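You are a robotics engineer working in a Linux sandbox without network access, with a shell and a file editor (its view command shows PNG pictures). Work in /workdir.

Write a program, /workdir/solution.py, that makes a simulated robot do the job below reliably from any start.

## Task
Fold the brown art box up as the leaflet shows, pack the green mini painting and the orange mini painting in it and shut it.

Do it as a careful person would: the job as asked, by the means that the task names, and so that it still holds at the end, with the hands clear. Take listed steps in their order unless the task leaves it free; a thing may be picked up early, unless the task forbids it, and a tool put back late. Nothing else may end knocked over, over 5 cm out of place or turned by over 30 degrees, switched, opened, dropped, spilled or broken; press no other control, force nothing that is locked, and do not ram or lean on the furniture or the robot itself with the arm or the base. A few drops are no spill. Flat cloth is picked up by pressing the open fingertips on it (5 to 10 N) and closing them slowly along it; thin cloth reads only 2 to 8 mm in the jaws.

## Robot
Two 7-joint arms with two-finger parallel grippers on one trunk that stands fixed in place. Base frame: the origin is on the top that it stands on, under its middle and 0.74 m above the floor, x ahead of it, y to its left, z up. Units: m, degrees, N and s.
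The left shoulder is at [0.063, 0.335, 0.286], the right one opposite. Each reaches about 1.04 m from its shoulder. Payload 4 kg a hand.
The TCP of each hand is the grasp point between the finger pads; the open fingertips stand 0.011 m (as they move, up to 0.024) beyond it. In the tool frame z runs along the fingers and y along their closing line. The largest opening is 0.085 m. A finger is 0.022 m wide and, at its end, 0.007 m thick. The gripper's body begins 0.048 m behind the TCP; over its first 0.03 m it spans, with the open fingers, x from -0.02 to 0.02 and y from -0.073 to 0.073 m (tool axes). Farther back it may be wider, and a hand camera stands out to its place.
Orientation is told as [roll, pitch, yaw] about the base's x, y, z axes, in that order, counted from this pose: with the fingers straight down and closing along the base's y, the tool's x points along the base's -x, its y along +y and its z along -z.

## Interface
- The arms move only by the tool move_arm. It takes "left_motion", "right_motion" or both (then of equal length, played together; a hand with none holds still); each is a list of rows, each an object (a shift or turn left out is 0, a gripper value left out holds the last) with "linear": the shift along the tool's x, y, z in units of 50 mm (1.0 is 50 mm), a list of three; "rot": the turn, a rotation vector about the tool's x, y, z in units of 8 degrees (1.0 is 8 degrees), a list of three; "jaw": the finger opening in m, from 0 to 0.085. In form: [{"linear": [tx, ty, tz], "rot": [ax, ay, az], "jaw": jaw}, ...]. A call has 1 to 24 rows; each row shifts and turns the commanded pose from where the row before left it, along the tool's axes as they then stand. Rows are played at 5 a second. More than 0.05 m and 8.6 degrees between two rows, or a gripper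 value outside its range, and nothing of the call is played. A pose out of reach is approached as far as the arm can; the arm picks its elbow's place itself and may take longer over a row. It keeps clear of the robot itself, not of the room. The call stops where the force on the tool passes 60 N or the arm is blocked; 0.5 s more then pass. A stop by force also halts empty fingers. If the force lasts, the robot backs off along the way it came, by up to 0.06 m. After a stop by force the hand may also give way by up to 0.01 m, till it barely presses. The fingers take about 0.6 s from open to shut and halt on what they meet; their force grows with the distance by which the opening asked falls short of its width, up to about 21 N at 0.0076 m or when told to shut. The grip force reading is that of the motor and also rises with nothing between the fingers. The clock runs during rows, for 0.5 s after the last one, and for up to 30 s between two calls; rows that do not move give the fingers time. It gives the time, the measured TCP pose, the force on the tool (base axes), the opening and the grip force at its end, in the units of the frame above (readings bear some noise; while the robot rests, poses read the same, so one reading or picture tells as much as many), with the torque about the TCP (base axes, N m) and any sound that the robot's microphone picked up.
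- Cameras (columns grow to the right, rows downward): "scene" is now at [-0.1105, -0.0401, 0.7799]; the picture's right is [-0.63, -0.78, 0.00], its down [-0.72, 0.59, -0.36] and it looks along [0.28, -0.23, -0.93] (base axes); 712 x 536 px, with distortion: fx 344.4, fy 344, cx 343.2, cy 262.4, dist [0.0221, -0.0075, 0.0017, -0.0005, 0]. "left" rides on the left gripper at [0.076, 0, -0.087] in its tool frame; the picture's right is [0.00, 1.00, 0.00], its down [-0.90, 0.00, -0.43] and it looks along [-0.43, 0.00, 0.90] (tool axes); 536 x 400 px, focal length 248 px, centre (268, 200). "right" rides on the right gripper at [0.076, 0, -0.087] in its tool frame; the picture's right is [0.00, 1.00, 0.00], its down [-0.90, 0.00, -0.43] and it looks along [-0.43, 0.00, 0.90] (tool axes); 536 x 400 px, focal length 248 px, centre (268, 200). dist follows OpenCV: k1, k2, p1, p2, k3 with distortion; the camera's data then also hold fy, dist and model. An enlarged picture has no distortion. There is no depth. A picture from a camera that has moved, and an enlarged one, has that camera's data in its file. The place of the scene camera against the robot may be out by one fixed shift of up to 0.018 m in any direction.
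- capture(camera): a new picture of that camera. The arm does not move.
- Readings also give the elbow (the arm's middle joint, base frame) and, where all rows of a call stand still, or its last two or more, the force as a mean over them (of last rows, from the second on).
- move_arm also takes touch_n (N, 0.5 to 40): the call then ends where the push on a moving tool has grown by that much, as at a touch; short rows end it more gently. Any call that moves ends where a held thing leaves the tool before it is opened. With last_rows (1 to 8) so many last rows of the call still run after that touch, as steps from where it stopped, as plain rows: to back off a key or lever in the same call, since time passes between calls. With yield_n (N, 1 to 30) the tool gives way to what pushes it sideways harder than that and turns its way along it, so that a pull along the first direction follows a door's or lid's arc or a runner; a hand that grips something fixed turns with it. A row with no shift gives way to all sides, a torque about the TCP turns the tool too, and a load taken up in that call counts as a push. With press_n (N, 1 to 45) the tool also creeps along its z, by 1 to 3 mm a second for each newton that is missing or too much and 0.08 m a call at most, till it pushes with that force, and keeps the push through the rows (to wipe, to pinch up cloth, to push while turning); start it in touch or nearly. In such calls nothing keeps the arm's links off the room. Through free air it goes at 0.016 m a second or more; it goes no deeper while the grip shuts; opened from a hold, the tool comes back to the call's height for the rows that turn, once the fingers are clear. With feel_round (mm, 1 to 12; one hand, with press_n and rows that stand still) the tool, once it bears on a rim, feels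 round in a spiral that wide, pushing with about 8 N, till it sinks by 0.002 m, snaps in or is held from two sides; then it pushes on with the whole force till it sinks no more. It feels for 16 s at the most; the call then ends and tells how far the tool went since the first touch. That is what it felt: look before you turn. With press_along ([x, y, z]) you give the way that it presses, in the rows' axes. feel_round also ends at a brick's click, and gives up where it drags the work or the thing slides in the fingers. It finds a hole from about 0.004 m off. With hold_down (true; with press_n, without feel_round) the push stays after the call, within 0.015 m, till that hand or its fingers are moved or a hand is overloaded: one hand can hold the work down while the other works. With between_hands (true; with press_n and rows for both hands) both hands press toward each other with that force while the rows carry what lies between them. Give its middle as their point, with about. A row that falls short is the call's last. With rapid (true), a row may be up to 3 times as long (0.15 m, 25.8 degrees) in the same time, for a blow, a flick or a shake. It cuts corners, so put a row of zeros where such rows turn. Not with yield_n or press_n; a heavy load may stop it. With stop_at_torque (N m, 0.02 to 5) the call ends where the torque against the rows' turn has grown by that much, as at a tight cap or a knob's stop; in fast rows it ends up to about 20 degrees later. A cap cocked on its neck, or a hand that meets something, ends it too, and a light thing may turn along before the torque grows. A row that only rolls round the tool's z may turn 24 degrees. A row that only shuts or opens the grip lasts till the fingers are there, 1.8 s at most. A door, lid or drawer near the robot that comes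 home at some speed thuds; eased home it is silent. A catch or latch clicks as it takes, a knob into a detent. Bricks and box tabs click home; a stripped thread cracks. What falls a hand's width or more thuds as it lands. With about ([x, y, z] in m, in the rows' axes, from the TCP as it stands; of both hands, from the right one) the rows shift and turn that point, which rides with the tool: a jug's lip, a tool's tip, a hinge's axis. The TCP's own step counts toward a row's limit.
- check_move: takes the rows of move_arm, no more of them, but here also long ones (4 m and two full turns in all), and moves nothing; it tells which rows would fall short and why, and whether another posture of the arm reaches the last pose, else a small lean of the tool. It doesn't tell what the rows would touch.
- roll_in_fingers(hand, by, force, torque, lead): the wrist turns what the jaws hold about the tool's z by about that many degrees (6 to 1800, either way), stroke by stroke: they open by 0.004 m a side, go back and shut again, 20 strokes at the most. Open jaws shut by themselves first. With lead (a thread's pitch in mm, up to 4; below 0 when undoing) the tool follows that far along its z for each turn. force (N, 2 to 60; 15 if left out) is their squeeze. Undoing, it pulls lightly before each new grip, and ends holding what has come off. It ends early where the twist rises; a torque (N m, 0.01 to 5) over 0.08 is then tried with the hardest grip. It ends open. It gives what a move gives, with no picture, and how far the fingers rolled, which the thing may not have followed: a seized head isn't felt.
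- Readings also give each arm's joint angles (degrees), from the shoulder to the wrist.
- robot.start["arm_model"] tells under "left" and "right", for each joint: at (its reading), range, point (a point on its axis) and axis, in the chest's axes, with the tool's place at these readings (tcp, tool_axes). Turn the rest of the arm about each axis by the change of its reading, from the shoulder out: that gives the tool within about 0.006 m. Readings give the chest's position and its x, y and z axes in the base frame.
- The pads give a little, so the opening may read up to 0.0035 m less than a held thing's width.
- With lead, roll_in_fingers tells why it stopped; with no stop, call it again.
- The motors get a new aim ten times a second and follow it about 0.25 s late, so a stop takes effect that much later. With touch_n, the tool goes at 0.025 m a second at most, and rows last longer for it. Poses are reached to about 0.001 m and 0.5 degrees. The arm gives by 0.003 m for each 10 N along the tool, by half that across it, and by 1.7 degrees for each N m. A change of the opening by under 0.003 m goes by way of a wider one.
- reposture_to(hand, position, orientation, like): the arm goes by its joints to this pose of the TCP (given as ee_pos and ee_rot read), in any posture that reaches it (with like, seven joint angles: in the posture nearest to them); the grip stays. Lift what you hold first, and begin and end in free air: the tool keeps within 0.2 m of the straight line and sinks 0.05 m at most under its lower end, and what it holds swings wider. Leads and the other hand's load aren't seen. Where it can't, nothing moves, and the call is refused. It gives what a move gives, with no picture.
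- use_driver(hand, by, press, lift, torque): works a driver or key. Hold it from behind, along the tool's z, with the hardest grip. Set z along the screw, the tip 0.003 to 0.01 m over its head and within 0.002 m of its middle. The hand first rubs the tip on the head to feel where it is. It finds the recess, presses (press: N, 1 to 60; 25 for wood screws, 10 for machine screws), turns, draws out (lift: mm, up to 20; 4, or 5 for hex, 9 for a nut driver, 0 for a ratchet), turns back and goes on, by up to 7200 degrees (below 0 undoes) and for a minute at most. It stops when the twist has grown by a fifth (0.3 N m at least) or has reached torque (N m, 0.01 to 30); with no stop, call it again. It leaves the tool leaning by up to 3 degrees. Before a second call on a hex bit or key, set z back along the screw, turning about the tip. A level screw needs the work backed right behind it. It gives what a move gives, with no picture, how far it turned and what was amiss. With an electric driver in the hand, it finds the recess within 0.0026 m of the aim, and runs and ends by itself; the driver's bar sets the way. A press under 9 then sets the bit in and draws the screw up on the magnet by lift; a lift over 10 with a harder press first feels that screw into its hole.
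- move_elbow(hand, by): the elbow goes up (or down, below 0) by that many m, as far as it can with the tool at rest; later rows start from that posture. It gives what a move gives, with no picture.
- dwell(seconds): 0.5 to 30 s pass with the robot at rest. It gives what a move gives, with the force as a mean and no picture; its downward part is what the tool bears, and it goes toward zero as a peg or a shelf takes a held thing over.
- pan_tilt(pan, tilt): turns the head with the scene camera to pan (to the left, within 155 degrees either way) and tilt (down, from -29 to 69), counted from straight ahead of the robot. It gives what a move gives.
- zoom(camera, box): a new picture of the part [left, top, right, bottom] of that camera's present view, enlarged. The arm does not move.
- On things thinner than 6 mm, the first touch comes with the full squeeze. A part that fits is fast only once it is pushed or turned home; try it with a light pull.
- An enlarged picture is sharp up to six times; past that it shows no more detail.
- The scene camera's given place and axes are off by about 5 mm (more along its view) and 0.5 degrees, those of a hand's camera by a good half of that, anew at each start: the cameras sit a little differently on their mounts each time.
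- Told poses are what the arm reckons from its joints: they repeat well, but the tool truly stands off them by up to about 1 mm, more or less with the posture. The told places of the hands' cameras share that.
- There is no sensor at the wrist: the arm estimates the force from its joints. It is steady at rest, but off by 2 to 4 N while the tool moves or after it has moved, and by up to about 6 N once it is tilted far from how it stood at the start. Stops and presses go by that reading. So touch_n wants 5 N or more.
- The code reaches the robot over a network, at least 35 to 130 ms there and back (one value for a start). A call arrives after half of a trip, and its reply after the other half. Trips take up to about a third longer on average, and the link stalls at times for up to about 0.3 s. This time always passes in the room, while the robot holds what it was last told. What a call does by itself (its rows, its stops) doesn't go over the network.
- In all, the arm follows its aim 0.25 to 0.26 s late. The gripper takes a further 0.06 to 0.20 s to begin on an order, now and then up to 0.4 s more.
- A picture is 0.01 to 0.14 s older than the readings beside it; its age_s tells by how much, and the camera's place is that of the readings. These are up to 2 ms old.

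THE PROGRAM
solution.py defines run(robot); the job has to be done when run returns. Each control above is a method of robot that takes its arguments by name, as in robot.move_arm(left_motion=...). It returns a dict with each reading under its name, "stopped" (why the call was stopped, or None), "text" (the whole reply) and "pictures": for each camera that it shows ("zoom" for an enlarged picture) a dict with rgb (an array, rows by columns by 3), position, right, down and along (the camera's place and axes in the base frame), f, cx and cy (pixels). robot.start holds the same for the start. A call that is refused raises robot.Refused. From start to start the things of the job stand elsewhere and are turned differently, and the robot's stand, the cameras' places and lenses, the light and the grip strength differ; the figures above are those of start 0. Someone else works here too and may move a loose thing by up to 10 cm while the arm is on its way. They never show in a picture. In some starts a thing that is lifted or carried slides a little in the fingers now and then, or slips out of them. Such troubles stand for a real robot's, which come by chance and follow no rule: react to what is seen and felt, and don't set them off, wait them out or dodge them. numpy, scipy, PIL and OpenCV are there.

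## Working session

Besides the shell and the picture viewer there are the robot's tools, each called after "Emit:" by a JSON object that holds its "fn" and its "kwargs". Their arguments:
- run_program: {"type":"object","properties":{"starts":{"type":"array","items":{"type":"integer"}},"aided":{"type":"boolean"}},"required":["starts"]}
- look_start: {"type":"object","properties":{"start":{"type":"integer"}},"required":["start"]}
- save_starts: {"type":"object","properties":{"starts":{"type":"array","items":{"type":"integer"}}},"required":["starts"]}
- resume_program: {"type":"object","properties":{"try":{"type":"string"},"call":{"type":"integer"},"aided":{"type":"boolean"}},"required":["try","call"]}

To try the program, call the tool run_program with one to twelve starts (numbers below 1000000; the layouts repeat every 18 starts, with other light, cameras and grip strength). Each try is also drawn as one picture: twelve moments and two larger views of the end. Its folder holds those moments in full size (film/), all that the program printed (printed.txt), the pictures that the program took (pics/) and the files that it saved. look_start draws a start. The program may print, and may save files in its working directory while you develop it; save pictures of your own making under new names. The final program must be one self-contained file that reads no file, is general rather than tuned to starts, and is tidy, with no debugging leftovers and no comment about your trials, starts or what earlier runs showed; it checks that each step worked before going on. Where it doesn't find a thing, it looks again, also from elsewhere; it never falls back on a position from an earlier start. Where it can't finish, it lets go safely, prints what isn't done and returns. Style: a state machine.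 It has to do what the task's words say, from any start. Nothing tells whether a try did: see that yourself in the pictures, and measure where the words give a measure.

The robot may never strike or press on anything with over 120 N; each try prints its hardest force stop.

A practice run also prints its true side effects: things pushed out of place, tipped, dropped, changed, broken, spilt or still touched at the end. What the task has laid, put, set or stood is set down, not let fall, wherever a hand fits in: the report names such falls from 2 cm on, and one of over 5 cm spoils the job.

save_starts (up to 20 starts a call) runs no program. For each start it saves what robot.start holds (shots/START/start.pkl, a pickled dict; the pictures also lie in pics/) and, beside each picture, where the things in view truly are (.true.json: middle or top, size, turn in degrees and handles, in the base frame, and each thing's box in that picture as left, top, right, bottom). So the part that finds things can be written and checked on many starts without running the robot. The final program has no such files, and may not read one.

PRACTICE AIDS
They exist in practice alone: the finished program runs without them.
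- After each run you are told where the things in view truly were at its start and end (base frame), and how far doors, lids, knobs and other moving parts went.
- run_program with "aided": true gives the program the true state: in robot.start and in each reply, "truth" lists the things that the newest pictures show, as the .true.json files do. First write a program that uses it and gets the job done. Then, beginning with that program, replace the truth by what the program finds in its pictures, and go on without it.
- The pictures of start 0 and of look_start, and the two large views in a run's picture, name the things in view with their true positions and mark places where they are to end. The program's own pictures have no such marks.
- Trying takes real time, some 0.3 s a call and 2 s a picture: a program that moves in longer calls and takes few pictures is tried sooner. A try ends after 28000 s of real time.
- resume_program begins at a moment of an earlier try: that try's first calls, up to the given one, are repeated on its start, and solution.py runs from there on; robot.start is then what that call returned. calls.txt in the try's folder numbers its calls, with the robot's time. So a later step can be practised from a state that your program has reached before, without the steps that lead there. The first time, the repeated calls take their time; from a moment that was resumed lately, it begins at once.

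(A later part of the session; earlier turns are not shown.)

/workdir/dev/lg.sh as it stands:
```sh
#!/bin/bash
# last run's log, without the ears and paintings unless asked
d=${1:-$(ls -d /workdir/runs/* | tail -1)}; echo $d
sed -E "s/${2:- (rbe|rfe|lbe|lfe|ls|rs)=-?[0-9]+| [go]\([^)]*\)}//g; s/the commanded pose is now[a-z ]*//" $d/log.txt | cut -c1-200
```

```bash
cd /workdir; dev/lg.sh runs/049_start0 | sed -n '/^lock_front/,/^move_forward/p'; grep -E "gather_front|click_tabs" runs/049_start0/moves.txt | head -34 | sed 's/lock_front:[0-9]*>//' | cut -c1-150; dev/lg.sh runs/049_start15 | head -12;  awk '$1>=149 && $1<=165' runs/049_start15/moves.txt | sed 's/lock_front:[0-9]*>//' | cut -c1-190; cat dev/kin.py | head -60
```

```text
lock_front call 186 t 379
   saw 326.7,-121.6,1.9 front wall=0 | true box 329,-121,2 t0
lock_front call 198 t 408
   saw 326.1,-123.4,1.5 front wall=51 | true fw=51 iw=1 wt=55 box 328,-123,1 t0
   stopped stopped in row 3 (right hand): the held thing left the tool; _front:1311>gather_front:856
lock_front call 239 t 468
   saw 326.8,-125.7,1.6 front wall=55 | true fw=52 iw=60 wt=56 box 329,-125,2 t0
   heard click, click lock_front:1312>click_tabs:867
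lock_front call 280 t 524
   saw 326.6,-125.9,2.0 front wall=91 | true fw=89 iw=96 wt=83 box 329,-127,2 t0
move_forward call 284 t 533
203 420 gather_front:851>approach:734>stand_by:630>travel:237 | l [341.5 136.5 173.8] F[ 1.2 -0.3  0.2] w0.0 | r [ 421.2 -324.6  173.5] F[ 0.8  2.  -1
204 423 gather_front:851>approach:735>travel:237 | l [ 277.3 -125.4   88.5] F[ 0.7  0.2 -1.8] w0.0 | r [ 420.8 -323.5  174.3] F[2.1 0.9 0. ] w0.0
205 425 gather_front:851>approach:736>travel:237 | l [ 277.8 -125.1   88.7] F[ 1.1 -0.5 -1.5] w0.0 | r [ 438.8 -121.2   81.9] F[2.  0.4 0. ] w85.1
206 427 gather_front:852>press:740 | l [ 278.4 -125.    29. ] F[-1.6  6.6 21.9] w0.0 | r [ 439.  -121.1   82.4] F[1.9 0.6 0.1] w85.1
207 427 gather_front:853 | l [ 278.5 -125.1   29. ] F[-1.4  6.4 22. ] w0.0 | r [ 409.2 -122.1   55.6] F[ 0.2  0.  -0.5] w85.1
208 429 gather_front:854 | l [ 278.5 -125.3   29. ] F[-1.4  6.2 21.7] w0.0 | r [ 374.5 -122.6   78. ] F[ 3.2 -1.3 -2. ] w85.1
209 430 gather_front:856 | l [ 278.5 -125.4   29. ] F[-1.3  5.9 21.9] w0.0 | r [ 388.2 -122.1   74. ] F[3.5 0.  1.9] w60.7
210 431 gather_front:856 | l [ 278.5 -125.5   29. ] F[-1.3  5.8 21.8] w0.0 | r [ 395.9 -121.9   69.8] F[3.3 0.9 0.2] w44.6
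211 432 gather_front:856 | l [ 278.4 -125.8   28.9] F[-1.1  5.5 21.8] w0.0 | r [ 395.2 -122.2   60.8] F[ 5.4 -0.3 -0.2] w45.5
212 434 gather_front:856 | l [ 278.4 -125.9   28.9] F[-1.1  5.4 21.3] w0.0 | r [ 393.1 -122.4   51.8] F[-0.1  1.3  1.3] w58.4
213 435 gather_front:856 | l [ 277.9 -125.5   29.4] F[0.1 0.9 1.5] w0.0 | r [ 394.4 -122.2   51.7] F[ 0.  -0.7  0.8] w41.9
214 436 gather_front:856 | l [ 278.1 -125.8   28.9] F[-2.   5.3 21.3] w0.0 | r [ 392.6 -122.3   51.4] F[ 3.3 -0.4  0. ] w42.9
215 437 gather_front:856 | l [ 278.1 -125.8   28.9] F[-2.1  5.1 21. ] w0.0 | r [ 390.7 -122.4   51. ] F[ 4.7 -1.6  0.3] w38.3
216 438 gather_front:856 | l [ 278.1 -125.9   28.9] F[-1.7  5.  21.1] w0.0 | r [ 388.7 -122.1   49.9] F[3.1 1.6 1.9] w34.3
217 439 gather_front:856 | l [ 278.1 -125.9   28.9] F[-1.7  5.1 20.9] w0.0 | r [ 386.5 -122.4   49. ] F[ 3.7 -0.9  4.1] w31.7
218 441 gather_front:856 | l [ 278.1 -126.    28.9] F[-1.8  5.1 21. ] w0.0 | r [ 384.7 -122.3   47.5] F[ 1.9 -0.2  3.3] w28.1
219 443 gather_front:856 | l [ 278.1 -126.    28.9] F[-1.9  5.2 20.8] w0.0 | r [ 382.7 -122.6   45.6] F[4.3 1.8 0.9] w25.7
220 444 gather_front:859 | l [ 278.1 -126.1   28.9] F[-1.6  4.8 20.9] w0.0 | r [ 383.8 -122.2   43.4] F[1.1 0.9 6.1] w22.4
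221 445 gather_front:859 | l [ 278.2 -126.1   28.9] F[-1.6  4.9 20.8] w0.0 | r [ 383.1 -122.4   43.5] F[-1.   0.9  8.2] w24.1
222 446 gather_front:859 | l [ 278.3 -126.2   28.9] F[-1.3  4.4 19.9] w0.0 | r [ 383.2 -122.4   43.6] F[-2.9  2.4 10.9] w24.1
223 448 gather_front:859 | l [ 278.4 -126.3   28.9] F[-1.1  4.5 19.9] w0.0 | r [ 385.  -122.3   43.8] F[-2.3  0.1  8.9] w20.5
224 449 gather_front:859 | l [ 278.4 -126.3   28.9] F[-1.1  4.2 20.1] w0.0 | r [ 386.5 -122.    44.3] F[-1.   0.8  5.8] w18.2
225 450 gather_front:859 | l [ 278.5 -126.4   28.9] F[-1.2  4.3 20.9] w0.0 | r [ 389.2 -122.    45.2] F[1.6 1.3 2.3] w15.2
226 452 gather_front:859 | l [ 278.5 -126.4   28.9] F[-1.1  4.2 20.6] w0.0 | r [ 390.5 -122.4   45.1] F[ 3.5 -1.2  3. ] w13.9
227 452 gather_front:859 | l [ 278.5 -126.4   28.9] F[-1.2  4.2 20.6] w0.0 | r [ 389.5 -122.1   45. ] F[2.6 0.8 7.4] w14.5
228 454 gather_front:859 | l [ 278.5 -126.5   28.9] F[-1.5  4.6 21.2] w0.0 | r [ 388.1 -122.3   44.7] F[0.1 2.2 7.5] w14.5
229 456 gather_front:859 | l [ 278.5 -126.6   28.9] F[-0.9  4.3 20.6] w0.0 | r [ 390.2 -122.4   45.1] F[ 3.8 -0.3  2.5] w12.5
230 457 gather_front:860 | l [ 278.6 -126.7   28.9] F[-0.9  3.9 20.3] w0.0 | r [ 388.4 -122.6   43.6] F[-1.3  1.2  0.4] w31.4
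231 458 click_tabs:865 | l [ 278.7 -126.7   28.9] F[-0.9  3.7 20.2] w0.0 | r [ 388.7 -122.6   43.8] F[-1.1  0.3  0.3] w31.4
232 459 click_tabs:866>pinch_front:877 | l [ 278.8 -126.8   28.9] F[-0.6  3.4 20.2] w0.0 | r [ 390.3 -122.2   45.2] F[ 2.3 -0.6 -0.6] w12.9
233 461 click_tabs:867 | l [ 278.9 -126.9   28.9] F[-0.7  3.7 19.9] w0.0 | r [ 390.7 -122.1   44.8] F[-3.2 -3.6 25.9] w12.5
234 462 click_tabs:868 | l [ 278.9 -126.9   29. ] F[-0.8  3.8 20.9] w0.0 | r [ 390.6 -122.3   45.6] F[ 3.5  1.4 -0.6] w11.2
235 463 click_tabs:869 | l [ 278.9 -126.9   28.9] F[-0.6  3.4 20.2] w0.0 | r [ 388.6 -121.8   45.4] F[-1.5  2.  -0.4] w25.1
236 465 click_tabs:870 | l [ 278.9 -126.9   28.9] F[-0.5  3.2 19.7] w0.0 | r [ 388.3 -122.4   83.2] F[ 2.   1.9 -1.7] w24.8
runs/049_start15
survey call 0 t 0
   edges 456.0 -754.0 {'tray': (378.0, -300.0) mm, 0.0 degrees, 'lid': (421.0, -305.0) mm, -15.0 degrees, 'back': (421.0, -215.0) mm, 0.0 degrees, 'pack': (363.0, -215.0) mm, 0.0 degrees} {'green': (1
place_blank call 8 t 14
   saw 263.3,-502.5,-17.4 | true  box 262,-500,-17 t0
   carry orange Grip(hand='right', turn=0, camera=0, lean=15) (204.0, -210.5) mm, 27.0 degrees -> (230.0, -686.0) mm, 27.0 degrees | true  box 262,-500,-17 t0
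   stopped stopped in row 11 (right hand): the force on the tool changed by as much as was asked; the place_blank:1239>make_room:1183>park:1192>carry:1524>carry:1101>lower_load:1084
place_blank call 25 t 62
   saw 263.0,-502.4,-17.5 | true  box 262,-500,-17 t0
   swing 17.5
place_blank call 31 t 76
   saw 271.4,-444.9,-1.3 | true  box 271,-443,-1 t0
150 322 inspect:1521>inspect:657>look_down:620>travel:237 | l [341.  -45.7 174.6] F[ 1.  -1.  -1.6] w0.0 | r [ 379.9 -299.   230.9] F[-0.2 -0.6 -1.1] w84.7
152 328 curl_front:833>approach:734>stand_by:630>travel:237 | l [341.3 -45.6 174.6] F[ 1.8 -1.  -2. ] w0.0 | r [ 420.1 -508.9  174.6] F[ 0.5  1.  -0.4] w0.0
153 330 curl_front:833>approach:735>travel:237 | l [ 329.4 -306.5   89.6] F[ 1.2 -0.5 -4.8] w0.0 | r [ 419.9 -509.1  174.6] F[0.2 0.7 0.1] w0.0
154 335 curl_front:833>approach:736>travel:237 | l [ 329.8 -306.7   90.2] F[ 1.7 -0.3 -3.7] w0.0 | r [ 572.4 -329.5  103.1] F[-1.1  0.3 -1.3] w0.0
155 337 let_go:1414 | l [ 329.8 -306.6   90. ] F[ 0.1 -1.3 -4.6] w0.0 | r [ 572.7 -327.8  103.1] F[-1.5  0.6 -0.9] w10.1
156 338 let_go:1415 | l [ 329.8 -306.6   90. ] F[ 0.8 -1.2 -4.3] w0.0 | r [ 572.7 -328.   114.2] F[-0.8  0.  -1.7] w10.1
157 339 let_go:1414 | l [ 329.8 -306.6   89.9] F[ 0.8 -1.  -4.7] w10.1 | r [ 572.7 -327.9  114.1] F[-0.9  0.2 -1.5] w10.1
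158 340 let_go:1415 | l [ 329.8 -306.4   94.3] F[ 1.1 -0.4 -5. ] w10.1 | r [ 572.7 -327.9  114.1] F[-1.   0.  -1.1] w10.1
159 341 let_go:1418>rest:624>travel:237 | l [ 329.9 -306.3   94. ] F[ 1.6  0.2 -4.4] w10.1 | r [ 572.1 -327.9  124.5] F[ 0.4  0.5 -1. ] w10.1
161 350 let_go:1418>rest:624>travel:237 | l [478.9 293.6 252.2] F[ 1.8 -1.6 -2.5] w85.1 | r [ 420.1 -560.   261.1] F[-1.6  0.3 -1. ] w10.1
162 352 let_go:1418>rest:624>travel:237 | l [404.3 381.9 262.1] F[ 1.8  1.5 -2.2] w85.1 | r [ 420.1 -560.   261. ] F[-1.5  0.  -0.4] w10.1
163 352 let_go:1418>rest:624>travel:242 | l [401.9 382.1 260.6] F[ 1.1  0.2 -2.7] w85.1 | r [ 420.  -560.1  261.1] F[-1.1  0.1 -1. ] w10.1
164 356 inspect:1521>inspect:657>look_down:620>travel:237 | l [401.9 382.1 260.6] F[ 0.5 -0.3 -3.2] w85.1 | r [ 379.6 -298.9  230.9] F[ 0.5 -0.5  0.2] w85.1
import numpy as np
from scipy.spatial.transform import Rotation as Rot
def _rod(a,t):
    K=np.array([[0,-a[2],a[1]],[a[2],0,-a[0]],[-a[1],a[0],0]]); return np.eye(3)+np.sin(t)*K+(1-np.cos(t))*K@K
class Arm:
    def __init__(s,m,chest):
        s.at=np.radians(m['at']); s.lim=np.radians(m['range']); s.pt=np.array(m['point'])+chest
        s.ax=np.array(m['axis']); s.ax/=np.linalg.norm(s.ax,axis=1)[:,None]
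        s.tcp=np.array(m['tcp'])+chest; s.R=Rot.from_matrix(np.array(m['tool_axes']).T).as_matrix()
    def fk(s,q):
        R=np.eye(3); t=np.zeros(3); P=[];A=[]
        for i in range(7):
            P.append(R@s.pt[i]+t); A.append(R@s.ax[i])
            Q=_rod(s.ax[i],q[i]-s.at[i]); t=t+R@(s.pt[i]-Q@s.pt[i]); R=R@Q
        return R@s.tcp+t,R@s.R,np.array(P),np.array(A)
    def ik(s,p,R,q0,n=60,up=0.3):
        q=np.array(q0,float)
        for it in range(n):
            t,Q,P,A=s.fk(q)
            e=np.r_[p-t,0.3*Rot.from_matrix(R@Q.T).as_rotvec()]
            J=np.vstack([np.cross(A,t-P).T,0.3*A.T])
            Ji=J.T@np.linalg.inv(J@J.T+1e-4*np.eye(6))
            g=np.r_[np.cross(A[:3],P[3]-P[:3])[:,2],0,0,0,0]*up*5*(it<n-10)
            dq=Ji@e+(np.eye(7)-Ji@J)@g
            q+=dq*min(1,0.4/max(1e-9,abs(dq).max()))
        t,Q,P,A=s.fk(q)
        err=np.linalg.norm(p-t)+0.3*Rot.from_matrix(R@Q.T).magnitude()
        q=(q+np.pi)%(2*np.pi)-np.pi
        return q,err,P
```

View /workdir/runs/049_start15/film.png

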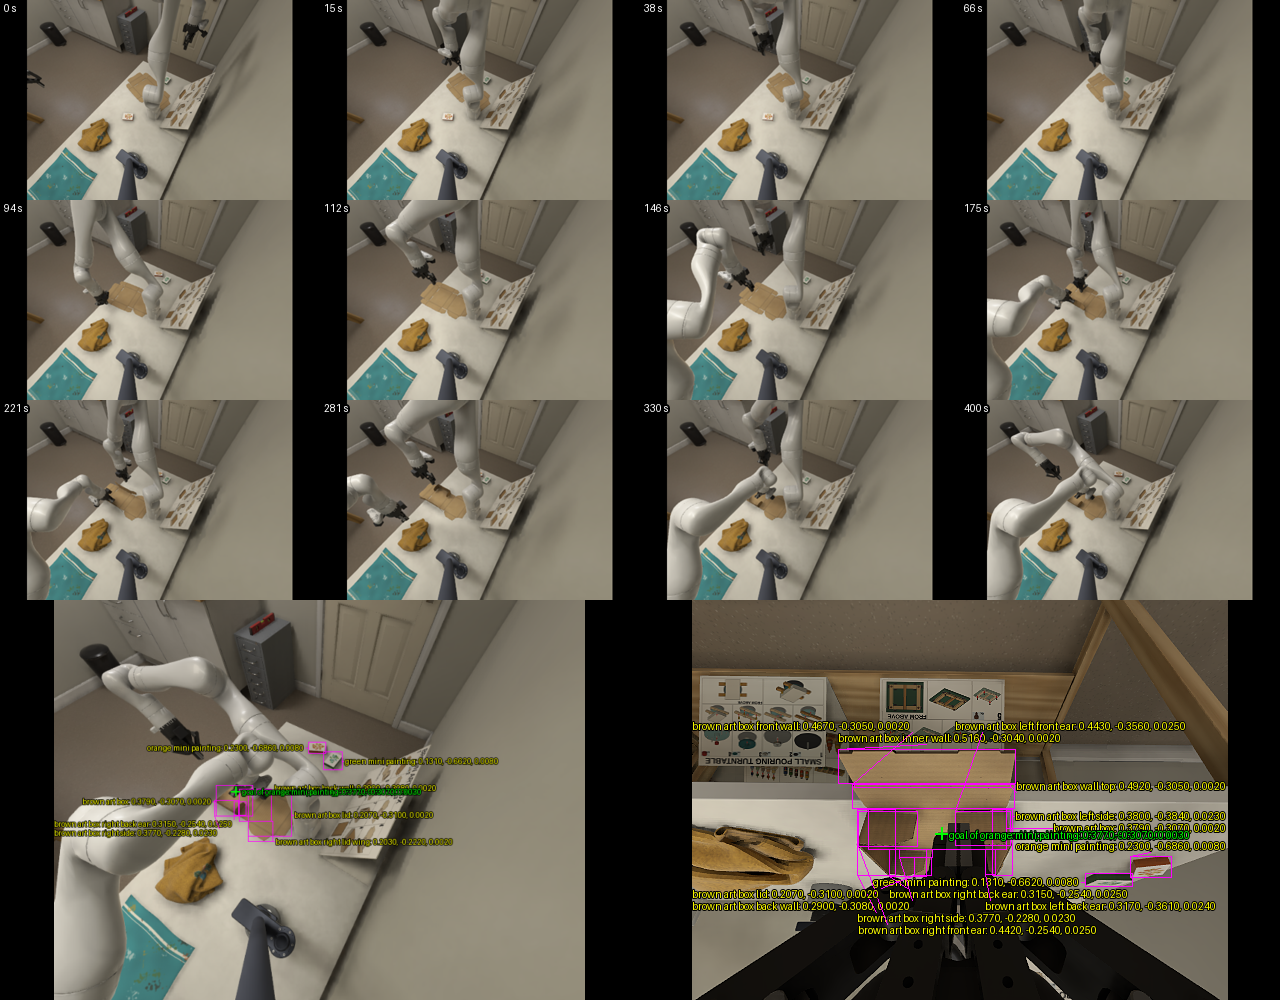

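```bash
cd /workdir; wc -l src/*.py; cat src/a_core.py
```

```text
  264 src/a_core.py
  318 src/b_vision.py
  108 src/c_bench.py
  276 src/d_fold.py
  161 src/e_carry.py
  329 src/f_job.py
   96 src/z_dbg.py
 1552 total
"""Fold the brown art box, pack the two mini paintings in it and shut it.

Lengths are in mm and angles in degrees; metres appear only where the robot is called.
The box frame sits in the middle of the box's floor, x toward the front wall and y to the left.
"""
from collections import Counter, namedtuple
from contextlib import suppress
from itertools import islice, product

import cv2
import numpy as np
from scipy.optimize import least_squares
from scipy.spatial.transform import Rotation

# ---------------------------------------------------------------- geometry

X, Y, Z = np.eye(3)
FINGERS_DOWN = np.diag([-1.0, 1.0, -1.0])
SIDE = {"left": 1, "right": -1}
OTHER = {"left": "right", "right": "left"}
SHOULDER = {hand: np.array([60.0, 330.0 * side]) for hand, side in SIDE.items()}
WRIST = 310.0           # from the TCP back to the wrist
FINGER_HALF = 11.0      # half a finger's width
SHUT_HALF = 7.3         # half the thickness of the two shut fingertips
GIVE = 1 / 3.0          # mm that an arm yields for each newton

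Pose = namedtuple("Pose", "p R jaw", defaults=[None])


class Trouble(Exception):
    """A step did not go as planned."""


def unit(angle):
    return np.array([np.cos(np.radians(angle)), np.sin(np.radians(angle))])


def bearing(v):
    return np.degrees(np.arctan2(v[1], v[0]))


def wrap(angle, period=360):
    return (angle + period / 2) % period - period / 2


def turn(rotvec):
    return Rotation.from_rotvec(np.radians(rotvec)).as_matrix()


def rotvec(R):
    return np.degrees(Rotation.from_matrix(R).as_rotvec())


def attitude(camera, lean=0, toward=0):
    """Tool axes with the camera on the bearing `camera` and the wrist leaning toward `toward`."""
    return turn(lean * np.r_[unit(toward + 90), 0]) @ turn((camera + 180) * Z) @ FINGERS_DOWN


def finger_reach(opening):
    """How far the fingertips stand beyond the TCP."""
    return np.interp(opening, [0, 20, 40, 60, 85], [24, 23.3, 21.3, 17.8, 11])


def tip_sag(R):
    """How far the lowest corner of the shut fingertips lies under their middle."""
    return abs(R[2, 0]) * FINGER_HALF + abs(R[2, 1]) * SHUT_HALF


def raised(pose, by):
    return pose._replace(p=pose.p + by * Z)


def gap(points, blocks):
    """The least distance between the points and the blocks, each given by its two far corners."""
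    low, high = np.moveaxis(np.array(blocks, float), 1, 0)
    outside = np.maximum(np.maximum(low - points[:, None], points[:, None] - high), 0)
    return np.linalg.norm(outside, axis=2).min(initial=np.inf)


def hand_gap(pose, points):
    """The least distance between the points and a gripper, with its camera and wrist, at that pose."""
    half, tip = pose.jaw / 2, finger_reach(pose.jaw)
    parts = [(-11, 11, half + 12, tip - 30, tip), (-18, 18, half + 32, -48, tip - 30), (-22, 22, 73, -85, -48),
             (-53, 53, 50, -WRIST, -80), (30, 100, 21, -170, -80)]
    return gap((points - pose.p) @ pose.R, [((x0, -y, z0), (x1, y, z1)) for x0, x1, y, z0, z1 in parts])


class Frame:
    """A place and a heading on the table."""

    def __init__(self, x=0.0, y=0.0, yaw=0.0):
        self.x, self.y, self.yaw = float(x), float(y), float(yaw)
        self.origin = np.array([self.x, self.y, 0.0])
        self.R = turn(self.yaw * Z)

    def __repr__(self):
        return f"({self.x:.1f}, {self.y:.1f}) mm, {self.yaw:.1f} degrees"

    def to_base(self, points):
        points = np.asarray(points, float)
        n = points.shape[-1]
        return points @ self.R[:n, :n].T + self.origin[:n]

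    def to_local(self, points):
        points = np.asarray(points, float)
        n = points.shape[-1]
        return (points - self.origin[:n]) @ self.R[:n, :n]

    def child(self, x=0, y=0, yaw=0):
        return Frame(*self.to_base([x, y]), self.yaw + yaw)

    def tip(self, x, y, z, R, opening=0, inner_edge=False):
        """The pose that puts the fingertips' middle (or their edge away from the camera) at x, y, z."""
        R = self.R @ R
        offset = [-FINGER_HALF if inner_edge else 0, 0, finger_reach(opening)]
        return Pose(self.to_base([x, y, z]) - R @ offset, R, opening)


BASE = Frame()

# ---------------------------------------------------------------- the arms


class Arms:
    """Turns absolute poses into the robot's relative rows and keeps its latest readings."""

    def __init__(self, robot):
        self.robot = robot
        self.readings = robot.start
        self.bias = {hand: np.zeros(3) for hand in SIDE}
        self.carrying = None
        self.aim = {hand: self.pose(hand) for hand in SIDE}
        self.rest_joints = {hand: list(self.readings[hand + "_joint angles"]) for hand in SIDE}
        self.sounds = ""

    def pose(self, hand):
        R = Rotation.from_euler("xyz", self.readings[hand + "_ee_rot"], degrees=True).as_matrix()
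        return Pose(1000 * np.array(self.readings[hand + "_ee_pos"]) + self.bias[hand], R @ FINGERS_DOWN)

    def force(self, hand):
        return np.array(self.readings[hand + "_wrist_force"], float)

    def opening(self, hand):
        return 1000 * self.readings[hand + "_grip_width"]

    def lag(self, hand):
        """How far the tool stands off its aim."""
        return self.pose(hand).p - self.aim[hand].p

    def take(self, reply):
        if "left_ee_pos" in reply:
            self.readings = reply
        self.sounds += " " + str(reply.get("heard") or "")
        return reply

    def wait(self, seconds):
        self.take(self.robot.dwell(seconds=seconds))

    @staticmethod
    def fill(start, way, step, swing):
        """Poses along `way` that lie at most `step` mm and `swing` degrees apart."""
        poses = []
        for goal in way:
            shift, spin = goal.p - start.p, rotvec(start.R.T @ goal.R)
            n = max(1, int(np.ceil(max(np.linalg.norm(shift) / step, np.linalg.norm(spin) / swing) - 1e-6)))
            poses += [Pose(start.p + shift * i / n, start.R @ turn(spin * i / n), goal.jaw) for i in range(1, n + 1)]
            start = goal
        return poses

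    @staticmethod
    def rows(start, poses):
        rows = []
        for pose in poses:
            row = {"linear": (start.R.T @ (pose.p - start.p) / 50).tolist(),
                   "rot": (rotvec(start.R.T @ pose.R) / 8).tolist()}
            if pose.jaw is not None:
                row["jaw"] = float(np.clip(pose.jaw, 0, 85)) / 1000
            rows.append(row)
            start = pose
        return rows

    def move(self, ways, step=45, swing=8.4, **options):
        """Play the hands' ways together. Returns whether a touch, if one was asked for, ended them."""
        todo = {hand: self.fill(self.aim[hand], way, step, swing) for hand, way in ways.items()}
        while any(todo.values()):
            n = min(24, max(map(len, todo.values())))
            part = {hand: (poses + n * (poses or [self.aim[hand]])[-1:])[:n] for hand, poses in todo.items()}
            rows = {hand + "_motion": self.rows(self.aim[hand], poses) for hand, poses in part.items()}
            reply = self.take(self.robot.move_arm(**rows, **options))
            why = reply["stopped"] or ("out of reach" if "out of reach" in reply["text"] else None)
            if not why:
                self.aim.update({hand: poses[-1] for hand, poses in part.items()})
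                todo = {hand: poses[n:] for hand, poses in todo.items()}
                continue
            meant, self.aim = self.aim, {hand: self.pose(hand) for hand in SIDE}
            if "left the tool" in why and "row " in why and not self.carrying:
                done = int(why.split("row ")[1].split()[0])
                rest = {hand: todo.get(hand, [])[done:] or part.get(hand, [meant[hand]])[-1:] for hand in SIDE}
                todo = {hand: self.fill(self.aim[hand], way, step, swing) for hand, way in rest.items()}
            elif "touch_n" in options and "reach" not in why and "left the tool" not in why:
                return True
            else:
                raise Trouble(f"a move stopped: {why}")
        return False

    def go(self, hand, *way, **options):
        return self.move({hand: list(way)}, **options)

    def polar(self, hand, pose):
        """A pose as (wrist's distance and bearing from the shoulder, height, roll, two leans)."""
        axis = np.cross(-Z, pose.R[:, 2])
        lean = axis * np.degrees(np.arcsin(min(1.0, np.linalg.norm(axis)))) / max(np.linalg.norm(axis), 1e-9)
        arm = (pose.p - WRIST * pose.R[:, 2])[:2] - SHOULDER[hand]
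        roll = wrap(bearing(turn(-lean) @ pose.R[:, 0]) - bearing(arm))
        return np.array([np.linalg.norm(arm), bearing(arm), pose.p[2], roll, lean[0], lean[1]])

    def route(self, hand, goal, height, start=None):
        """Up to `height`, round the shoulder without winding the wrist up, and down to the goal."""
        here = start or self.aim[hand]
        a, b = (self.polar(hand, raised(pose, max(0, height - pose.p[2]))) for pose in (here, goal))
        if start is None:
            wound = -SIDE[hand] * self.readings[hand + "_joint angles"][6]
            a[3] = wound + wrap(a[3] - wound)
        change = np.abs(b - a)
        n = int(np.ceil(max(change[[0, 2]].max() / 40, np.radians(change[1]) * max(a[0], b[0]) / 40,
                            np.hypot(b[1] + b[3] - a[1] - a[3], np.linalg.norm(change[4:])) / 8, 1)))
        way = []
        for distance, direction, z, roll, *lean in np.linspace(a, b, n + 1)[0 if here.p[2] < height - 1 else 1:]:
            R = turn([*lean, 0]) @ attitude(direction + roll)
            way.append(Pose(np.r_[SHOULDER[hand] + distance * unit(direction) + WRIST * R[:2, 2], z], R, goal.jaw))
        if here.p[2] < height - 1:
            way[0] = way[0]._replace(jaw=None)
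        return way + [goal] * bool(goal.p[2] < height - 1)

    def travel(self, height=120, **goals):
        """Take hands to poses in free air, keeping the TCPs at least `height` up on the way."""
        self.move({hand: self.route(hand, goal, height) for hand, goal in goals.items()})
        for hand in goals:
            off = self.pose(hand)
            if np.linalg.norm(self.lag(hand)) > 1.8 or np.linalg.norm(rotvec(off.R.T @ self.aim[hand].R)) > 1:
                self.aim[hand] = off
                self.go(hand, goals[hand])

    def reposture(self, hand, goal):
        """Go to a pose by the joints, which frees an arm that stands at a joint's end."""
        angles = Rotation.from_matrix(goal.R @ FINGERS_DOWN).as_euler("xyz", degrees=True)
        with suppress(self.robot.Refused):
            self.take(self.robot.reposture_to(hand=hand, position=(goal.p / 1000).tolist(), orientation=angles.tolist(),
                                              like=self.rest_joints[hand]))
        self.aim = {side: self.pose(side) for side in SIDE}

    def can_reach(self, hand, *goals, height=120):
        """Whether the hand could travel to each of the poses in turn."""
        way, start = [], None
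        for goal in goals:
            route = self.route(hand, goal, height, start)
            way += route[:1] + route[1:-2][::8] + route[1:][-2:]
            start = goal
        try:
            reply = self.robot.check_move(**{hand + "_motion": self.rows(self.aim[hand], way)})
        except self.robot.Refused:
            return False
        return "short" not in reply["text"]
```

```bash
cd /workdir; cat src/c_bench.py
```

```text
# ---------------------------------------------------------------- looking at the work

REST = {"left": BASE.tip(400, 380, 250, attitude(0), 85), "right": BASE.tip(420, -560, 250, attitude(0), 85)}
POSTS = [((0, 0), 62), (SHOULDER["left"], 52), (SHOULDER["right"], 52)]
CLUTTER_HEIGHT = 60.0


def painting_points(painting):
    return painting.to_base(np.array(list(product((-0.5, 0, 0.5), repeat=2))) * PAINTING[:2])


def at_heights(points, heights):
    return np.array([(x, y, z) for z in heights for x, y in points]).reshape(-1, 3)


class Bench:
    """Knows where the table, the box and the paintings are, and keeps that up to date by looking."""

    def __init__(self, robot):
        self.robot, self.arms = robot, Arms(robot)
        self.mounts = {camera: np.zeros(6) for camera in MOUNT_ERROR}
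        self.box, self.folds, self.paintings, self.finished = None, {}, {}, set()
        self.front_edge = self.right_edge = None
        self.sites = {}
        self.clutter = np.empty((0, 2))
        self.posts = np.array([middle + radius * unit(a) for middle, radius in POSTS for a in range(0, 360, 20)])

    def look(self, camera):
        shot = dict(self.arms.take(self.robot.capture(camera=camera))["pictures"][camera])
        shot["position"] = np.asarray(shot["position"], float) + self.arms.bias.get(camera, 0) / 1000
        return View(camera, shot, self.mounts)

    def look_down(self, hand, x, y, camera):
        """A picture by a hand's camera from high over a point of the table, or as near it as is handy."""
        arm = np.array([x, y]) - SHOULDER[hand]
        lean = np.degrees(np.arcsin(max(0, 285 - np.linalg.norm(arm)) / 334))
        arm *= min(1, 650 / np.linalg.norm(arm))
        self.arms.travel(190, **{hand: BASE.tip(*SHOULDER[hand] + arm, 220, attitude(camera, lean, bearing(arm)), 85)})
        return self.look(hand)

    def rest(self, *hands):
        self.arms.travel(200, **{hand: REST[hand] for hand in hands or SIDE
                                 if np.linalg.norm(self.arms.aim[hand].p - REST[hand].p) > 5})

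    def stand_by(self, poses):
        """Take hands to their waiting places beside the box, turned about as in the poses."""
        places = {"left": (340, self.box.y + 260), "right": (420, self.box.y - 200)}
        self.arms.travel(170, **{hand: BASE.tip(*places[hand], 150, attitude(bearing(pose.R[:, 0])))
                                 for hand, pose in poses.items()})

    def withdraw(self):
        """Get the left hand out of the right one's way."""
        if self.arms.aim["left"].p[1] < self.box.y + 250:
            for hand in ("right", "left"):
                self.stand_by({hand: self.arms.aim[hand]})

    def fit(self, views, skip=(), calibrate=False):
        """The box's pose from the views, searched for more widely if it is not where it was; or None."""
        for span, yaw_span in ((0, 0), (40, 9), (160, 45)):
            guess = search_box(views[0], self.box, self.folds, span, yaw_span) if span else self.box
            box, agreement = fit_box(views, guess, self.folds, skip)
            if calibrate and agreement > 0.25:
                box, agreement = fit_box(views, box, self.folds, skip, calibrate)
            if agreement > 0.6:
                return box
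        return None

    def inspect(self, x=0, panels=None, camera=-90):
        """Find the box anew from over its point x, and measure the folds of the panels (name: range)."""
        panels = panels or {}
        loose = {*panels, "back wall"} if 10 < self.folds.get("back wall", 0) < 80 else set(panels)
        unsure = [name for name in PANELS if lineage(name) & loose]
        self.withdraw()
        for camera in (camera, -camera, 0):
            view = self.look_down("right", *self.box.to_base([x, -camera / 9]), camera)
            for _ in range(2):
                box = self.fit([view], unsure)
                for name, (low, high) in panels.items():
                    self.folds[name] = fold_angle(view, box or self.box, self.folds, name, np.arange(low, high + 1))
                if box:
                    self.box = box
                    return view
        raise Trouble("the box was not found")

    def find_loose(self, hue):
        """Search the table for a painting, from one viewpoint after another."""
        grid = Grid(BASE, (-60, self.front_edge + 20), (self.right_edge - 20, 400), 2.0)
        for y in (None, -200, 100, -450, -650):
            view = self.look("scene") if y is None else self.look_down("right", 370, y, 0)
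            found = find_painting(view, hue, grid) or find_painting(self.look("scene"), hue, grid)
            if found:
                self.paintings[hue] = found
                return found
            self.rest("left")
        raise Trouble(f"the {hue} painting was not found")

    def obstacles(self, but, box, folds):
        """Points on everything that a hand must keep clear of, but for one painting."""
        points = [at_heights(self.clutter, (20, CLUTTER_HEIGHT)), at_heights(self.posts, range(10, 340, 30))]
        points += [at_heights(painting_points(painting), [PAINTING[2]]) for hue, painting in self.paintings.items()
                   if hue != but and np.linalg.norm(painting.origin - box.origin) > 70]
        for corners in slabs(folds).values():
            if corners[:, 2].max() > 3 * CARD:
                face = corners[len(corners) // 2:]
                points += [box.to_base(np.linspace(a, b, 9)) for a, b in zip(face, np.roll(face, 1, 0))]
        return np.concatenate(points)
```

```bash
cd /workdir; cat src/d_fold.py
```

```text
# ---------------------------------------------------------------- folding

Hold = namedtuple("Hold", "hand x y R")
Crease = namedtuple("Crease", "hand hinge length hold squeeze tilt", defaults=[12, 0])

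SIDE_HOLD = {hand: Hold(hand, 10, 44 * side, attitude(80 * side, 17, 80 * side)) for hand, side in SIDE.items()}
BACK_HOLD = Hold("left", -40, 0, attitude(180, 26, 180))
MIDDLE_HOLD = Hold("right", 8, -10, attitude(-45, 36, -45))

# The panels that are lifted off the table by their free edge; each hinge's x points at that edge.
CREASES = {
    "left side": Crease("left", (0, 76.5, 90), 43, SIDE_HOLD["right"], 10),
    "right side": Crease("right", (0, -76.5, -90), 43, SIDE_HOLD["left"], 9),
    "flap": Crease("left", (-232, 0, 180), 36, Hold("right", -140, 0, attitude(0, 22, 0))),
    "left wing": Crease("left", (-175, 72.3, 90), 34.7, Hold("right", -160, -35, attitude(-45, 25, -35))),
    "right wing": Crease("right", (-168, -72.3, -90), 34.7, Hold("left", -175, 36, attitude(80, 17, 80)), 9, -22),
}

# Rolling the front wall up: its angle, the inner wall's bend, the finger's place on that and the hand's lean.
CURL = [(0, 0, 35, 26), (15, 5, 35, 26), (30, 10, 35, 26), (45, 12, 35, 26), (60, 12, 33, 26), (75, 12, 30, 26),
        (88, 15, 25, 26), (89, 35, 22, 26), (89, 55, 20, 27), (89, 75, 18, 29), (89, 95, 18, 32),
        (89, 110, 18, 35), (89, 125, 18, 37), (89, 135, 18, 38)]
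# Shutting the jaws over the front wall and the inner wall: the outer fingertip's height, the lean and the opening.
GATHER = [(40, 47, 60), (40, 47, 44), (31, 47, 45), (22, 47, 46), (22, 40, 42), (22, 32, 38), (22, 24, 34),
          (22, 16, 31), (22, 8, 27), (22, 0, 24)]
# Rocking the inner wall home: the hand's lean, the opening expected and the opening asked for.
ROCK = [(-5, 21, 21), (-10, 18, 18), (-10, 16, 10), (-6, 14, 6), (-3, 12, 2), (0, 10, 0), (3, 10, 0), (0, 10, 0),
        (-3, 10, 4), (0, 10, 6)]
# Pushing the upright lid over: its slope and the finger's distance from its hinge.
TIP_OVER = [(80, 98), (75, 90), (70, 80), (65, 70), (60, 60), (55, 52), (50, 45), (45, 40), (40, 36)]

FRONT_HINGE, BACK_HINGE, LID_HINGE = np.array([(66.5, 1.5), (-66.5, 1.5), (-66.5, 44.5)])
WALL_MIDDLE = 63.2


class Folder(Bench):
    """The motions that move, fold and shut the box. Card springs back, so folds are overbent and held a while."""

    def on_card(self, hold, above):
        return self.box.tip(hold.x, hold.y, CARD + tip_sag(hold.R) + above, hold.R)

    def approach(self, left, right, height=100):
        """Bring the hands to the box one after the other and already turned, so that they cannot meet."""
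        self.stand_by({"left": left, "right": right})
        self.arms.travel(height, left=left)
        self.arms.travel(height, right=right)

    def press(self, hold, force):
        """Pin the card to the table with shut fingers that already stand over the place."""
        self.arms.go(hold.hand, self.on_card(hold, 2), *[self.on_card(hold, -force * GIVE * k) for k in (0.4, 0.7, 1)])
        if not 0.4 < self.arms.lag(hold.hand)[2] / (force * GIVE) < 1.6:
            raise Trouble("the card was not felt where it should lie")

    def drag(self, shift):
        """Slide the flat blank along under a fingertip, which slips ahead of it a little."""
        x, y = (20, 0) - 0.15 * shift @ self.box.R[:2, :2]
        arm = self.box.to_base([x, y]) + np.minimum(0, shift * (1, 0)) - SHOULDER["right"]
        lean = np.clip((330 - np.linalg.norm(arm)) / 5, 0, 35)
        hold = Hold("right", x, y, attitude(-90 - self.box.yaw, lean, -self.box.yaw))
        self.arms.travel(60, right=self.on_card(hold, 30))
        self.press(hold, 13)
        end = self.arms.aim["right"]._replace(p=self.arms.aim["right"].p + np.r_[1.1 * shift, 0])
        self.arms.go("right", end, step=12)
        self.arms.go("right", raised(end, 40))

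    def swing(self, angle):
        """Turn the flat blank about its lid by nudging the edge of a front ear."""
        def finger(share, clearance, height=0.0):
            return swung(self.box, share * angle).tip(80, -np.sign(angle) * (117.3 + SHUT_HALF + clearance),
                                                      tip_sag(R) + 0.3 + height, R)

        arm = self.box.to_base([80, -np.sign(angle) * 125]) - SHOULDER["right"]
        R = attitude(0, np.clip((330 - np.linalg.norm(arm)) / 5, 0, 35), 0)
        self.arms.travel(60, right=finger(0, 8, 25))
        self.arms.go("right", finger(0, 8), finger(0, 3), step=12)
        self.arms.go("right", *[finger(share, 0) for share in np.linspace(0, 1, 6)], step=8)
        self.arms.go("right", finger(1, 6), finger(1, 6, 40))

    def crease(self, name, over, extra):
        """Lift a flat panel by its edge, get behind it and bend it to the angle `over` and `extra` mm more."""
        hand, hinge, length, hold, squeeze, tilt = CREASES[name]
        frame, go = self.box.child(*hinge), self.arms.go

        def finger(x, z, lean=0):
            R = turn(tilt * X) @ attitude(0, lean)
            return frame.tip(x, 0, z + 6.5 * abs(unit(tilt)[1]), R, inner_edge=True)

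        def on_edge(angle):
            push = (min(angle / 80, 0.3) * unit(angle + 90) - unit(angle)) * (squeeze, 0.7 * squeeze)
            return finger(*length * unit(angle) + push - (0, 0.5))

        def on_back(angle, radius, depth=0):
            point = (0, 1.5) + radius * unit(angle) + (1.5 - depth) * unit(angle - 90)
            return finger(*point, np.clip((angle - 60) / 3, 0, 15))

        self.approach(**{hand: finger(length + 8, 60), hold.hand: self.on_card(hold, 60)})
        self.press(hold, 40)
        go(hand, finger(length + 8, 8))
        go(hand, finger(length + 8, -0.5), finger(length - squeeze, -0.5), step=5)
        for angles in np.array_split(np.arange(5, 56, 5), 2):
            go(hand, *map(on_edge, angles))
        go(hand, finger(0.6 * length + 4, 0.8 * length), finger(length + 6, 0.6 * length), step=15)
        sweep = [finger(length * unit(a)[0] - 1, max(3, length * unit(a)[1] - 11)) for a in range(25, 66, 10)]
        bend = [on_back(a, length - 10) for a in range(78, min(143, int(over)), 8)]
        go(hand, finger(length + 6, 3), step=15)
        go(hand, *sweep, *bend, on_back(over, length - 7), on_back(over, length - 7, extra))
        self.arms.wait(5)
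        go(hand, *bend[::-1], finger(length - 10, 70))

    def fold_ears(self, hand, ends):
        """Sweep ears (+1 front, -1 back) inward and squeeze them against their side wall."""
        def jaws(x, y, opening, z=24):
            return self.box.tip(x * end, (y + opening / 2) * SIDE[hand], z, attitude(0, lean), opening)

        def on_ear(angle, radius=33, opening=52, z=24):
            cos, sin = unit(angle)
            allowance = 18 * np.tan(np.radians(lean)) * ramp(angle, 120, 90)
            return jaws(63.3 + FINGER_HALF + radius * cos + 1.5 * sin + allowance,
                        76.5 - radius * sin + 1.5 * cos + 12.5 * ramp(angle, 100, 80), opening, z)

        hold = SIDE_HOLD[OTHER[hand]]
        for end in ends:
            lean = 18 if (hand, end) == ("right", -1) else 0
            if end == ends[0]:
                self.approach(**{hand: on_ear(-52, z=70), hold.hand: self.on_card(hold, 60)})
                self.press(hold, 24)
            sweep = [on_ear(a) for a in range(-40, 81, 15)] + [on_ear(92, 33, 48), on_ear(104, 34, 44)]
            squeeze = [jaws(50.3, 79.5 - opening, opening) for opening in (35, 30, 25, 21, 16, 16)]
            self.arms.go(hand, on_ear(-52, z=70), on_ear(-52))
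            self.arms.go(hand, *sweep, on_ear(115, 36, 44), jaws(50.3, 45, 41), *squeeze)
            self.arms.wait(4)
            self.arms.go(hand, jaws(50.3, 63.5, 16, 70), step=12)

    def curl_front(self):
        """From under its overhanging end, roll the front wall up and the inner wall over it."""
        def finger(wall, bend, radius, lean):
            hinge = FRONT_HINGE + 43.2 * unit(wall) + 6.7 * unit(wall + min(90, 0.8 * bend))
            out = unit(wall + bend - 90)
            x, z = hinge + radius * unit(wall + bend) + out * (1.5 + FINGER_HALF * abs(out @ unit(-lean)))
            return self.box.tip(x, -15, z, attitude(0, lean))

        before = self.box.tip(182, -15, 40, attitude(0, 35))
        self.approach(self.on_card(BACK_HOLD, 60), before)
        self.press(BACK_HOLD, 32)
        self.arms.go("right", raised(before, -60))
        self.arms.go("right", finger(-16, 0, 35, 26), step=15)
        self.arms.go("right", *[finger(*stage) for stage in CURL], step=8)
        self.arms.wait(3)
        self.arms.go("right", *[finger(*stage) for stage in CURL[-2:-7:-1]],
                     self.box.tip(80, 0, 120, attitude(0, 20)), step=12)

    def astride_front(self, z, opening, box=None):
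        return (box or self.box).tip(WALL_MIDDLE, 0, z, attitude(-90), opening)

    def gather_front(self):
        """Take the curled front wall and inner wall between the jaws and shut them on each other."""
        def outer_tip_at(x, z, lean, opening):
            x, z = (x, z) - opening / 2 * unit(-lean)
            return self.box.tip(x, 0, z, attitude(-90, lean), opening)

        self.approach(self.on_card(BACK_HOLD, 60), outer_tip_at(135, 45, 45, 85), 130)
        self.press(BACK_HOLD, 32)
        self.arms.go("right", outer_tip_at(105, 18, 45, 85))
        self.arms.go("right", outer_tip_at(80, 30, 47, 85), outer_tip_at(68.3, 40, 47, 85), step=10)
        for stage in GATHER:
            self.arms.go("right", *[outer_tip_at(68.3, *stage)] * 2, swing=4.5)
        for lean, opening, jaw in ROCK:
            pose = outer_tip_at(*(68, 45) - 26 * unit(90 - lean), lean, opening)._replace(jaw=jaw)
            self.arms.go("right", pose, pose, swing=3)
        self.arms.go("right", self.astride_front(22, 30))

    def click_tabs(self):
        """Pinch the double wall and push it down; returns whether the tabs were heard to click."""
        self.arms.sounds = ""
        self.arms.go("right", self.astride_front(22, 30))
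        self.pinch_front(22)
        self.arms.go("right", self.astride_front(9, 9)._replace(jaw=0), step=1.5)
        self.arms.go("right", self.astride_front(22, 9)._replace(jaw=None))
        self.arms.go("right", self.astride_front(22, 25))
        self.arms.go("right", self.astride_front(60, 25))
        self.arms.go("right", self.box.tip(62, 0, 60, attitude(-90)))
        self.arms.go("right", self.box.tip(62, 0, 49, attitude(-90)))
        self.arms.go("right", self.box.tip(62, 0, 37, attitude(-90)), step=3)
        return "click" in self.arms.sounds

    def pinch_front(self, z):
        self.arms.go("right", self.astride_front(z, 9)._replace(jaw=0))
        if not 6 < self.arms.opening("right") < 15:
            raise Trouble("the front wall was not felt between the fingers")

    def slide(self, goal):
        """Slide the tray over the table by its front wall."""
        self.arms.travel(100, right=self.astride_front(70, 30))
        self.arms.go("right", self.astride_front(18, 30))
        self.pinch_front(18)
        self.arms.go("right", self.astride_front(18, 9, goal)._replace(jaw=0), step=12, swing=3)
        self.box = goal
        self.arms.go("right", self.astride_front(18, 30))
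        self.arms.go("right", self.astride_front(70, 30))

    def lift_back(self):
        """Draw the lid up by its flap, which bends the back wall's crease rather than the lid's."""
        def on_flap(angle, opening, out=0):
            lean = max(0, angle + max(70, 90 - angle / 2) - 90)
            x, z = BACK_HINGE + 165.5 * unit(180 - angle) + (12 + out) * unit(90 - lean)
            return self.box.tip(x, 30, z, attitude(90, lean), opening)

        self.arms.go("left", on_flap(0, 70, 50), on_flap(0, 70))
        self.arms.go("left", on_flap(0, 3)._replace(jaw=0))
        if not 1.5 < self.arms.opening("left") < 8:
            raise Trouble("the flap was not felt between the fingers")
        angles = [*range(3, 25, 3), *range(28, 69, 4)]
        self.arms.go("left", *[on_flap(angle, 3)._replace(jaw=0) for angle in angles])
        self.arms.wait(3)
        self.arms.go("left", *[on_flap(angle, 3)._replace(jaw=0) for angle in range(64, 35, -4)])
        self.arms.go("left", on_flap(36, 40))
        self.arms.go("left", on_flap(36, 40, 45), self.box.tip(-255, 20, 150, attitude(90)))

    def behind_lid(self, angle, camera, y, below=25):
        """Shut fingers just behind the lid's upper edge, with the back wall at that angle."""
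        x, z = BACK_HINGE + 166 * unit(180 - angle)
        return self.box.tip(x - 1.5 - (FINGER_HALF if camera == 180 else SHUT_HALF), y, z - below, attitude(camera))

    def stand_back(self):
        """Raise the back wall, with the lid, till it stands against the ears."""
        flat = self.folds.get("back wall", 0) < 18
        first = self.box.tip(-232, 30, 70, attitude(90), 70) if flat else self.box.tip(-255, 20, 150, attitude(90))
        self.approach(first, self.on_card(MIDDLE_HOLD, 60), 100 if flat else 170)
        self.press(MIDDLE_HOLD, 28)
        if flat:
            self.lift_back()
        self.arms.go("left", self.box.tip(-255, 20, 45, attitude(90)))
        self.arms.go("left", *[self.behind_lid(angle, 90, 20) for angle in range(25, 101, 5)])
        self.arms.wait(4)
        self.arms.go("left", *[self.behind_lid(angle, 90, 20) for angle in (85, 70, 50, 40)],
                     self.behind_lid(40, 90, 20, -70))

    def shut_lid(self):
        """The left hand lowers the lid while the right one steers the flap in behind the front wall."""
        def on_wall(above):
            return self.box.tip(72.1, 0, 43.3 + above, attitude(0, 35))

        def on_lid(slope, radius=36, depth=0):
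            x, z = LID_HINGE + radius * unit(slope) + (1.5 - depth) * unit(slope + 90)
            return self.box.tip(x - FINGER_HALF, 0, z, attitude(180))

        def tucker(x, z):
            return self.box.tip(x, 0, z, attitude(0, 15), inner_edge=True)

        def on_flap(slope, bend, radius=23, out=0):
            x, z = LID_HINGE + 122.5 * unit(slope) + radius * unit(slope - bend) + (1.5 + out) * unit(slope - bend + 90)
            return tucker(x, max(z, 50))

        go, move = self.arms.go, self.arms.move
        self.approach(self.box.tip(-215, 0, 180, attitude(180)), on_wall(35), 170)
        move({"left": [self.box.tip(-215, 0, 85, attitude(180))], "right": [on_wall(4)]})
        go("right", on_wall(-7), step=3)
        go("left", *[self.behind_lid(angle, 180, 0, 22) for angle in range(40, 96, 5)])
        go("left", *[on_lid(*stage) for stage in TIP_OVER])
        go("right", on_wall(10), tucker(95, 60), tucker(95, 110), step=10)
        go("left", on_lid(34, depth=0.5), on_lid(28, depth=1))
        go("right", on_flap(28, 50, 25, 5), on_flap(28, 60), step=10)
        go("right", *[on_flap(28, bend) for bend in range(65, 106, 5)])
        slopes = range(27, 10, -1)
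        move({"left": [on_lid(slope, depth=1.5 if slope > 17 else 2) for slope in slopes],
              "right": [on_flap(slope, 105 - 1.5 * max(0, 18 - slope)) for slope in slopes]})
        go("right", tucker(75, 52), tucker(80, 80), step=10)
        go("left", on_lid(5, depth=2), on_lid(0, depth=3), step=1)
        if self.arms.lag("left")[2] > 5:
            raise Trouble("the lid did not go down")
        go("right", tucker(45, 70), tucker(45, 55), step=10)
        go("right", tucker(45, 44), step=2)
        self.arms.wait(4)
        move({"left": [on_lid(0, depth=-30)], "right": [tucker(45, 80)]}, step=8)
```

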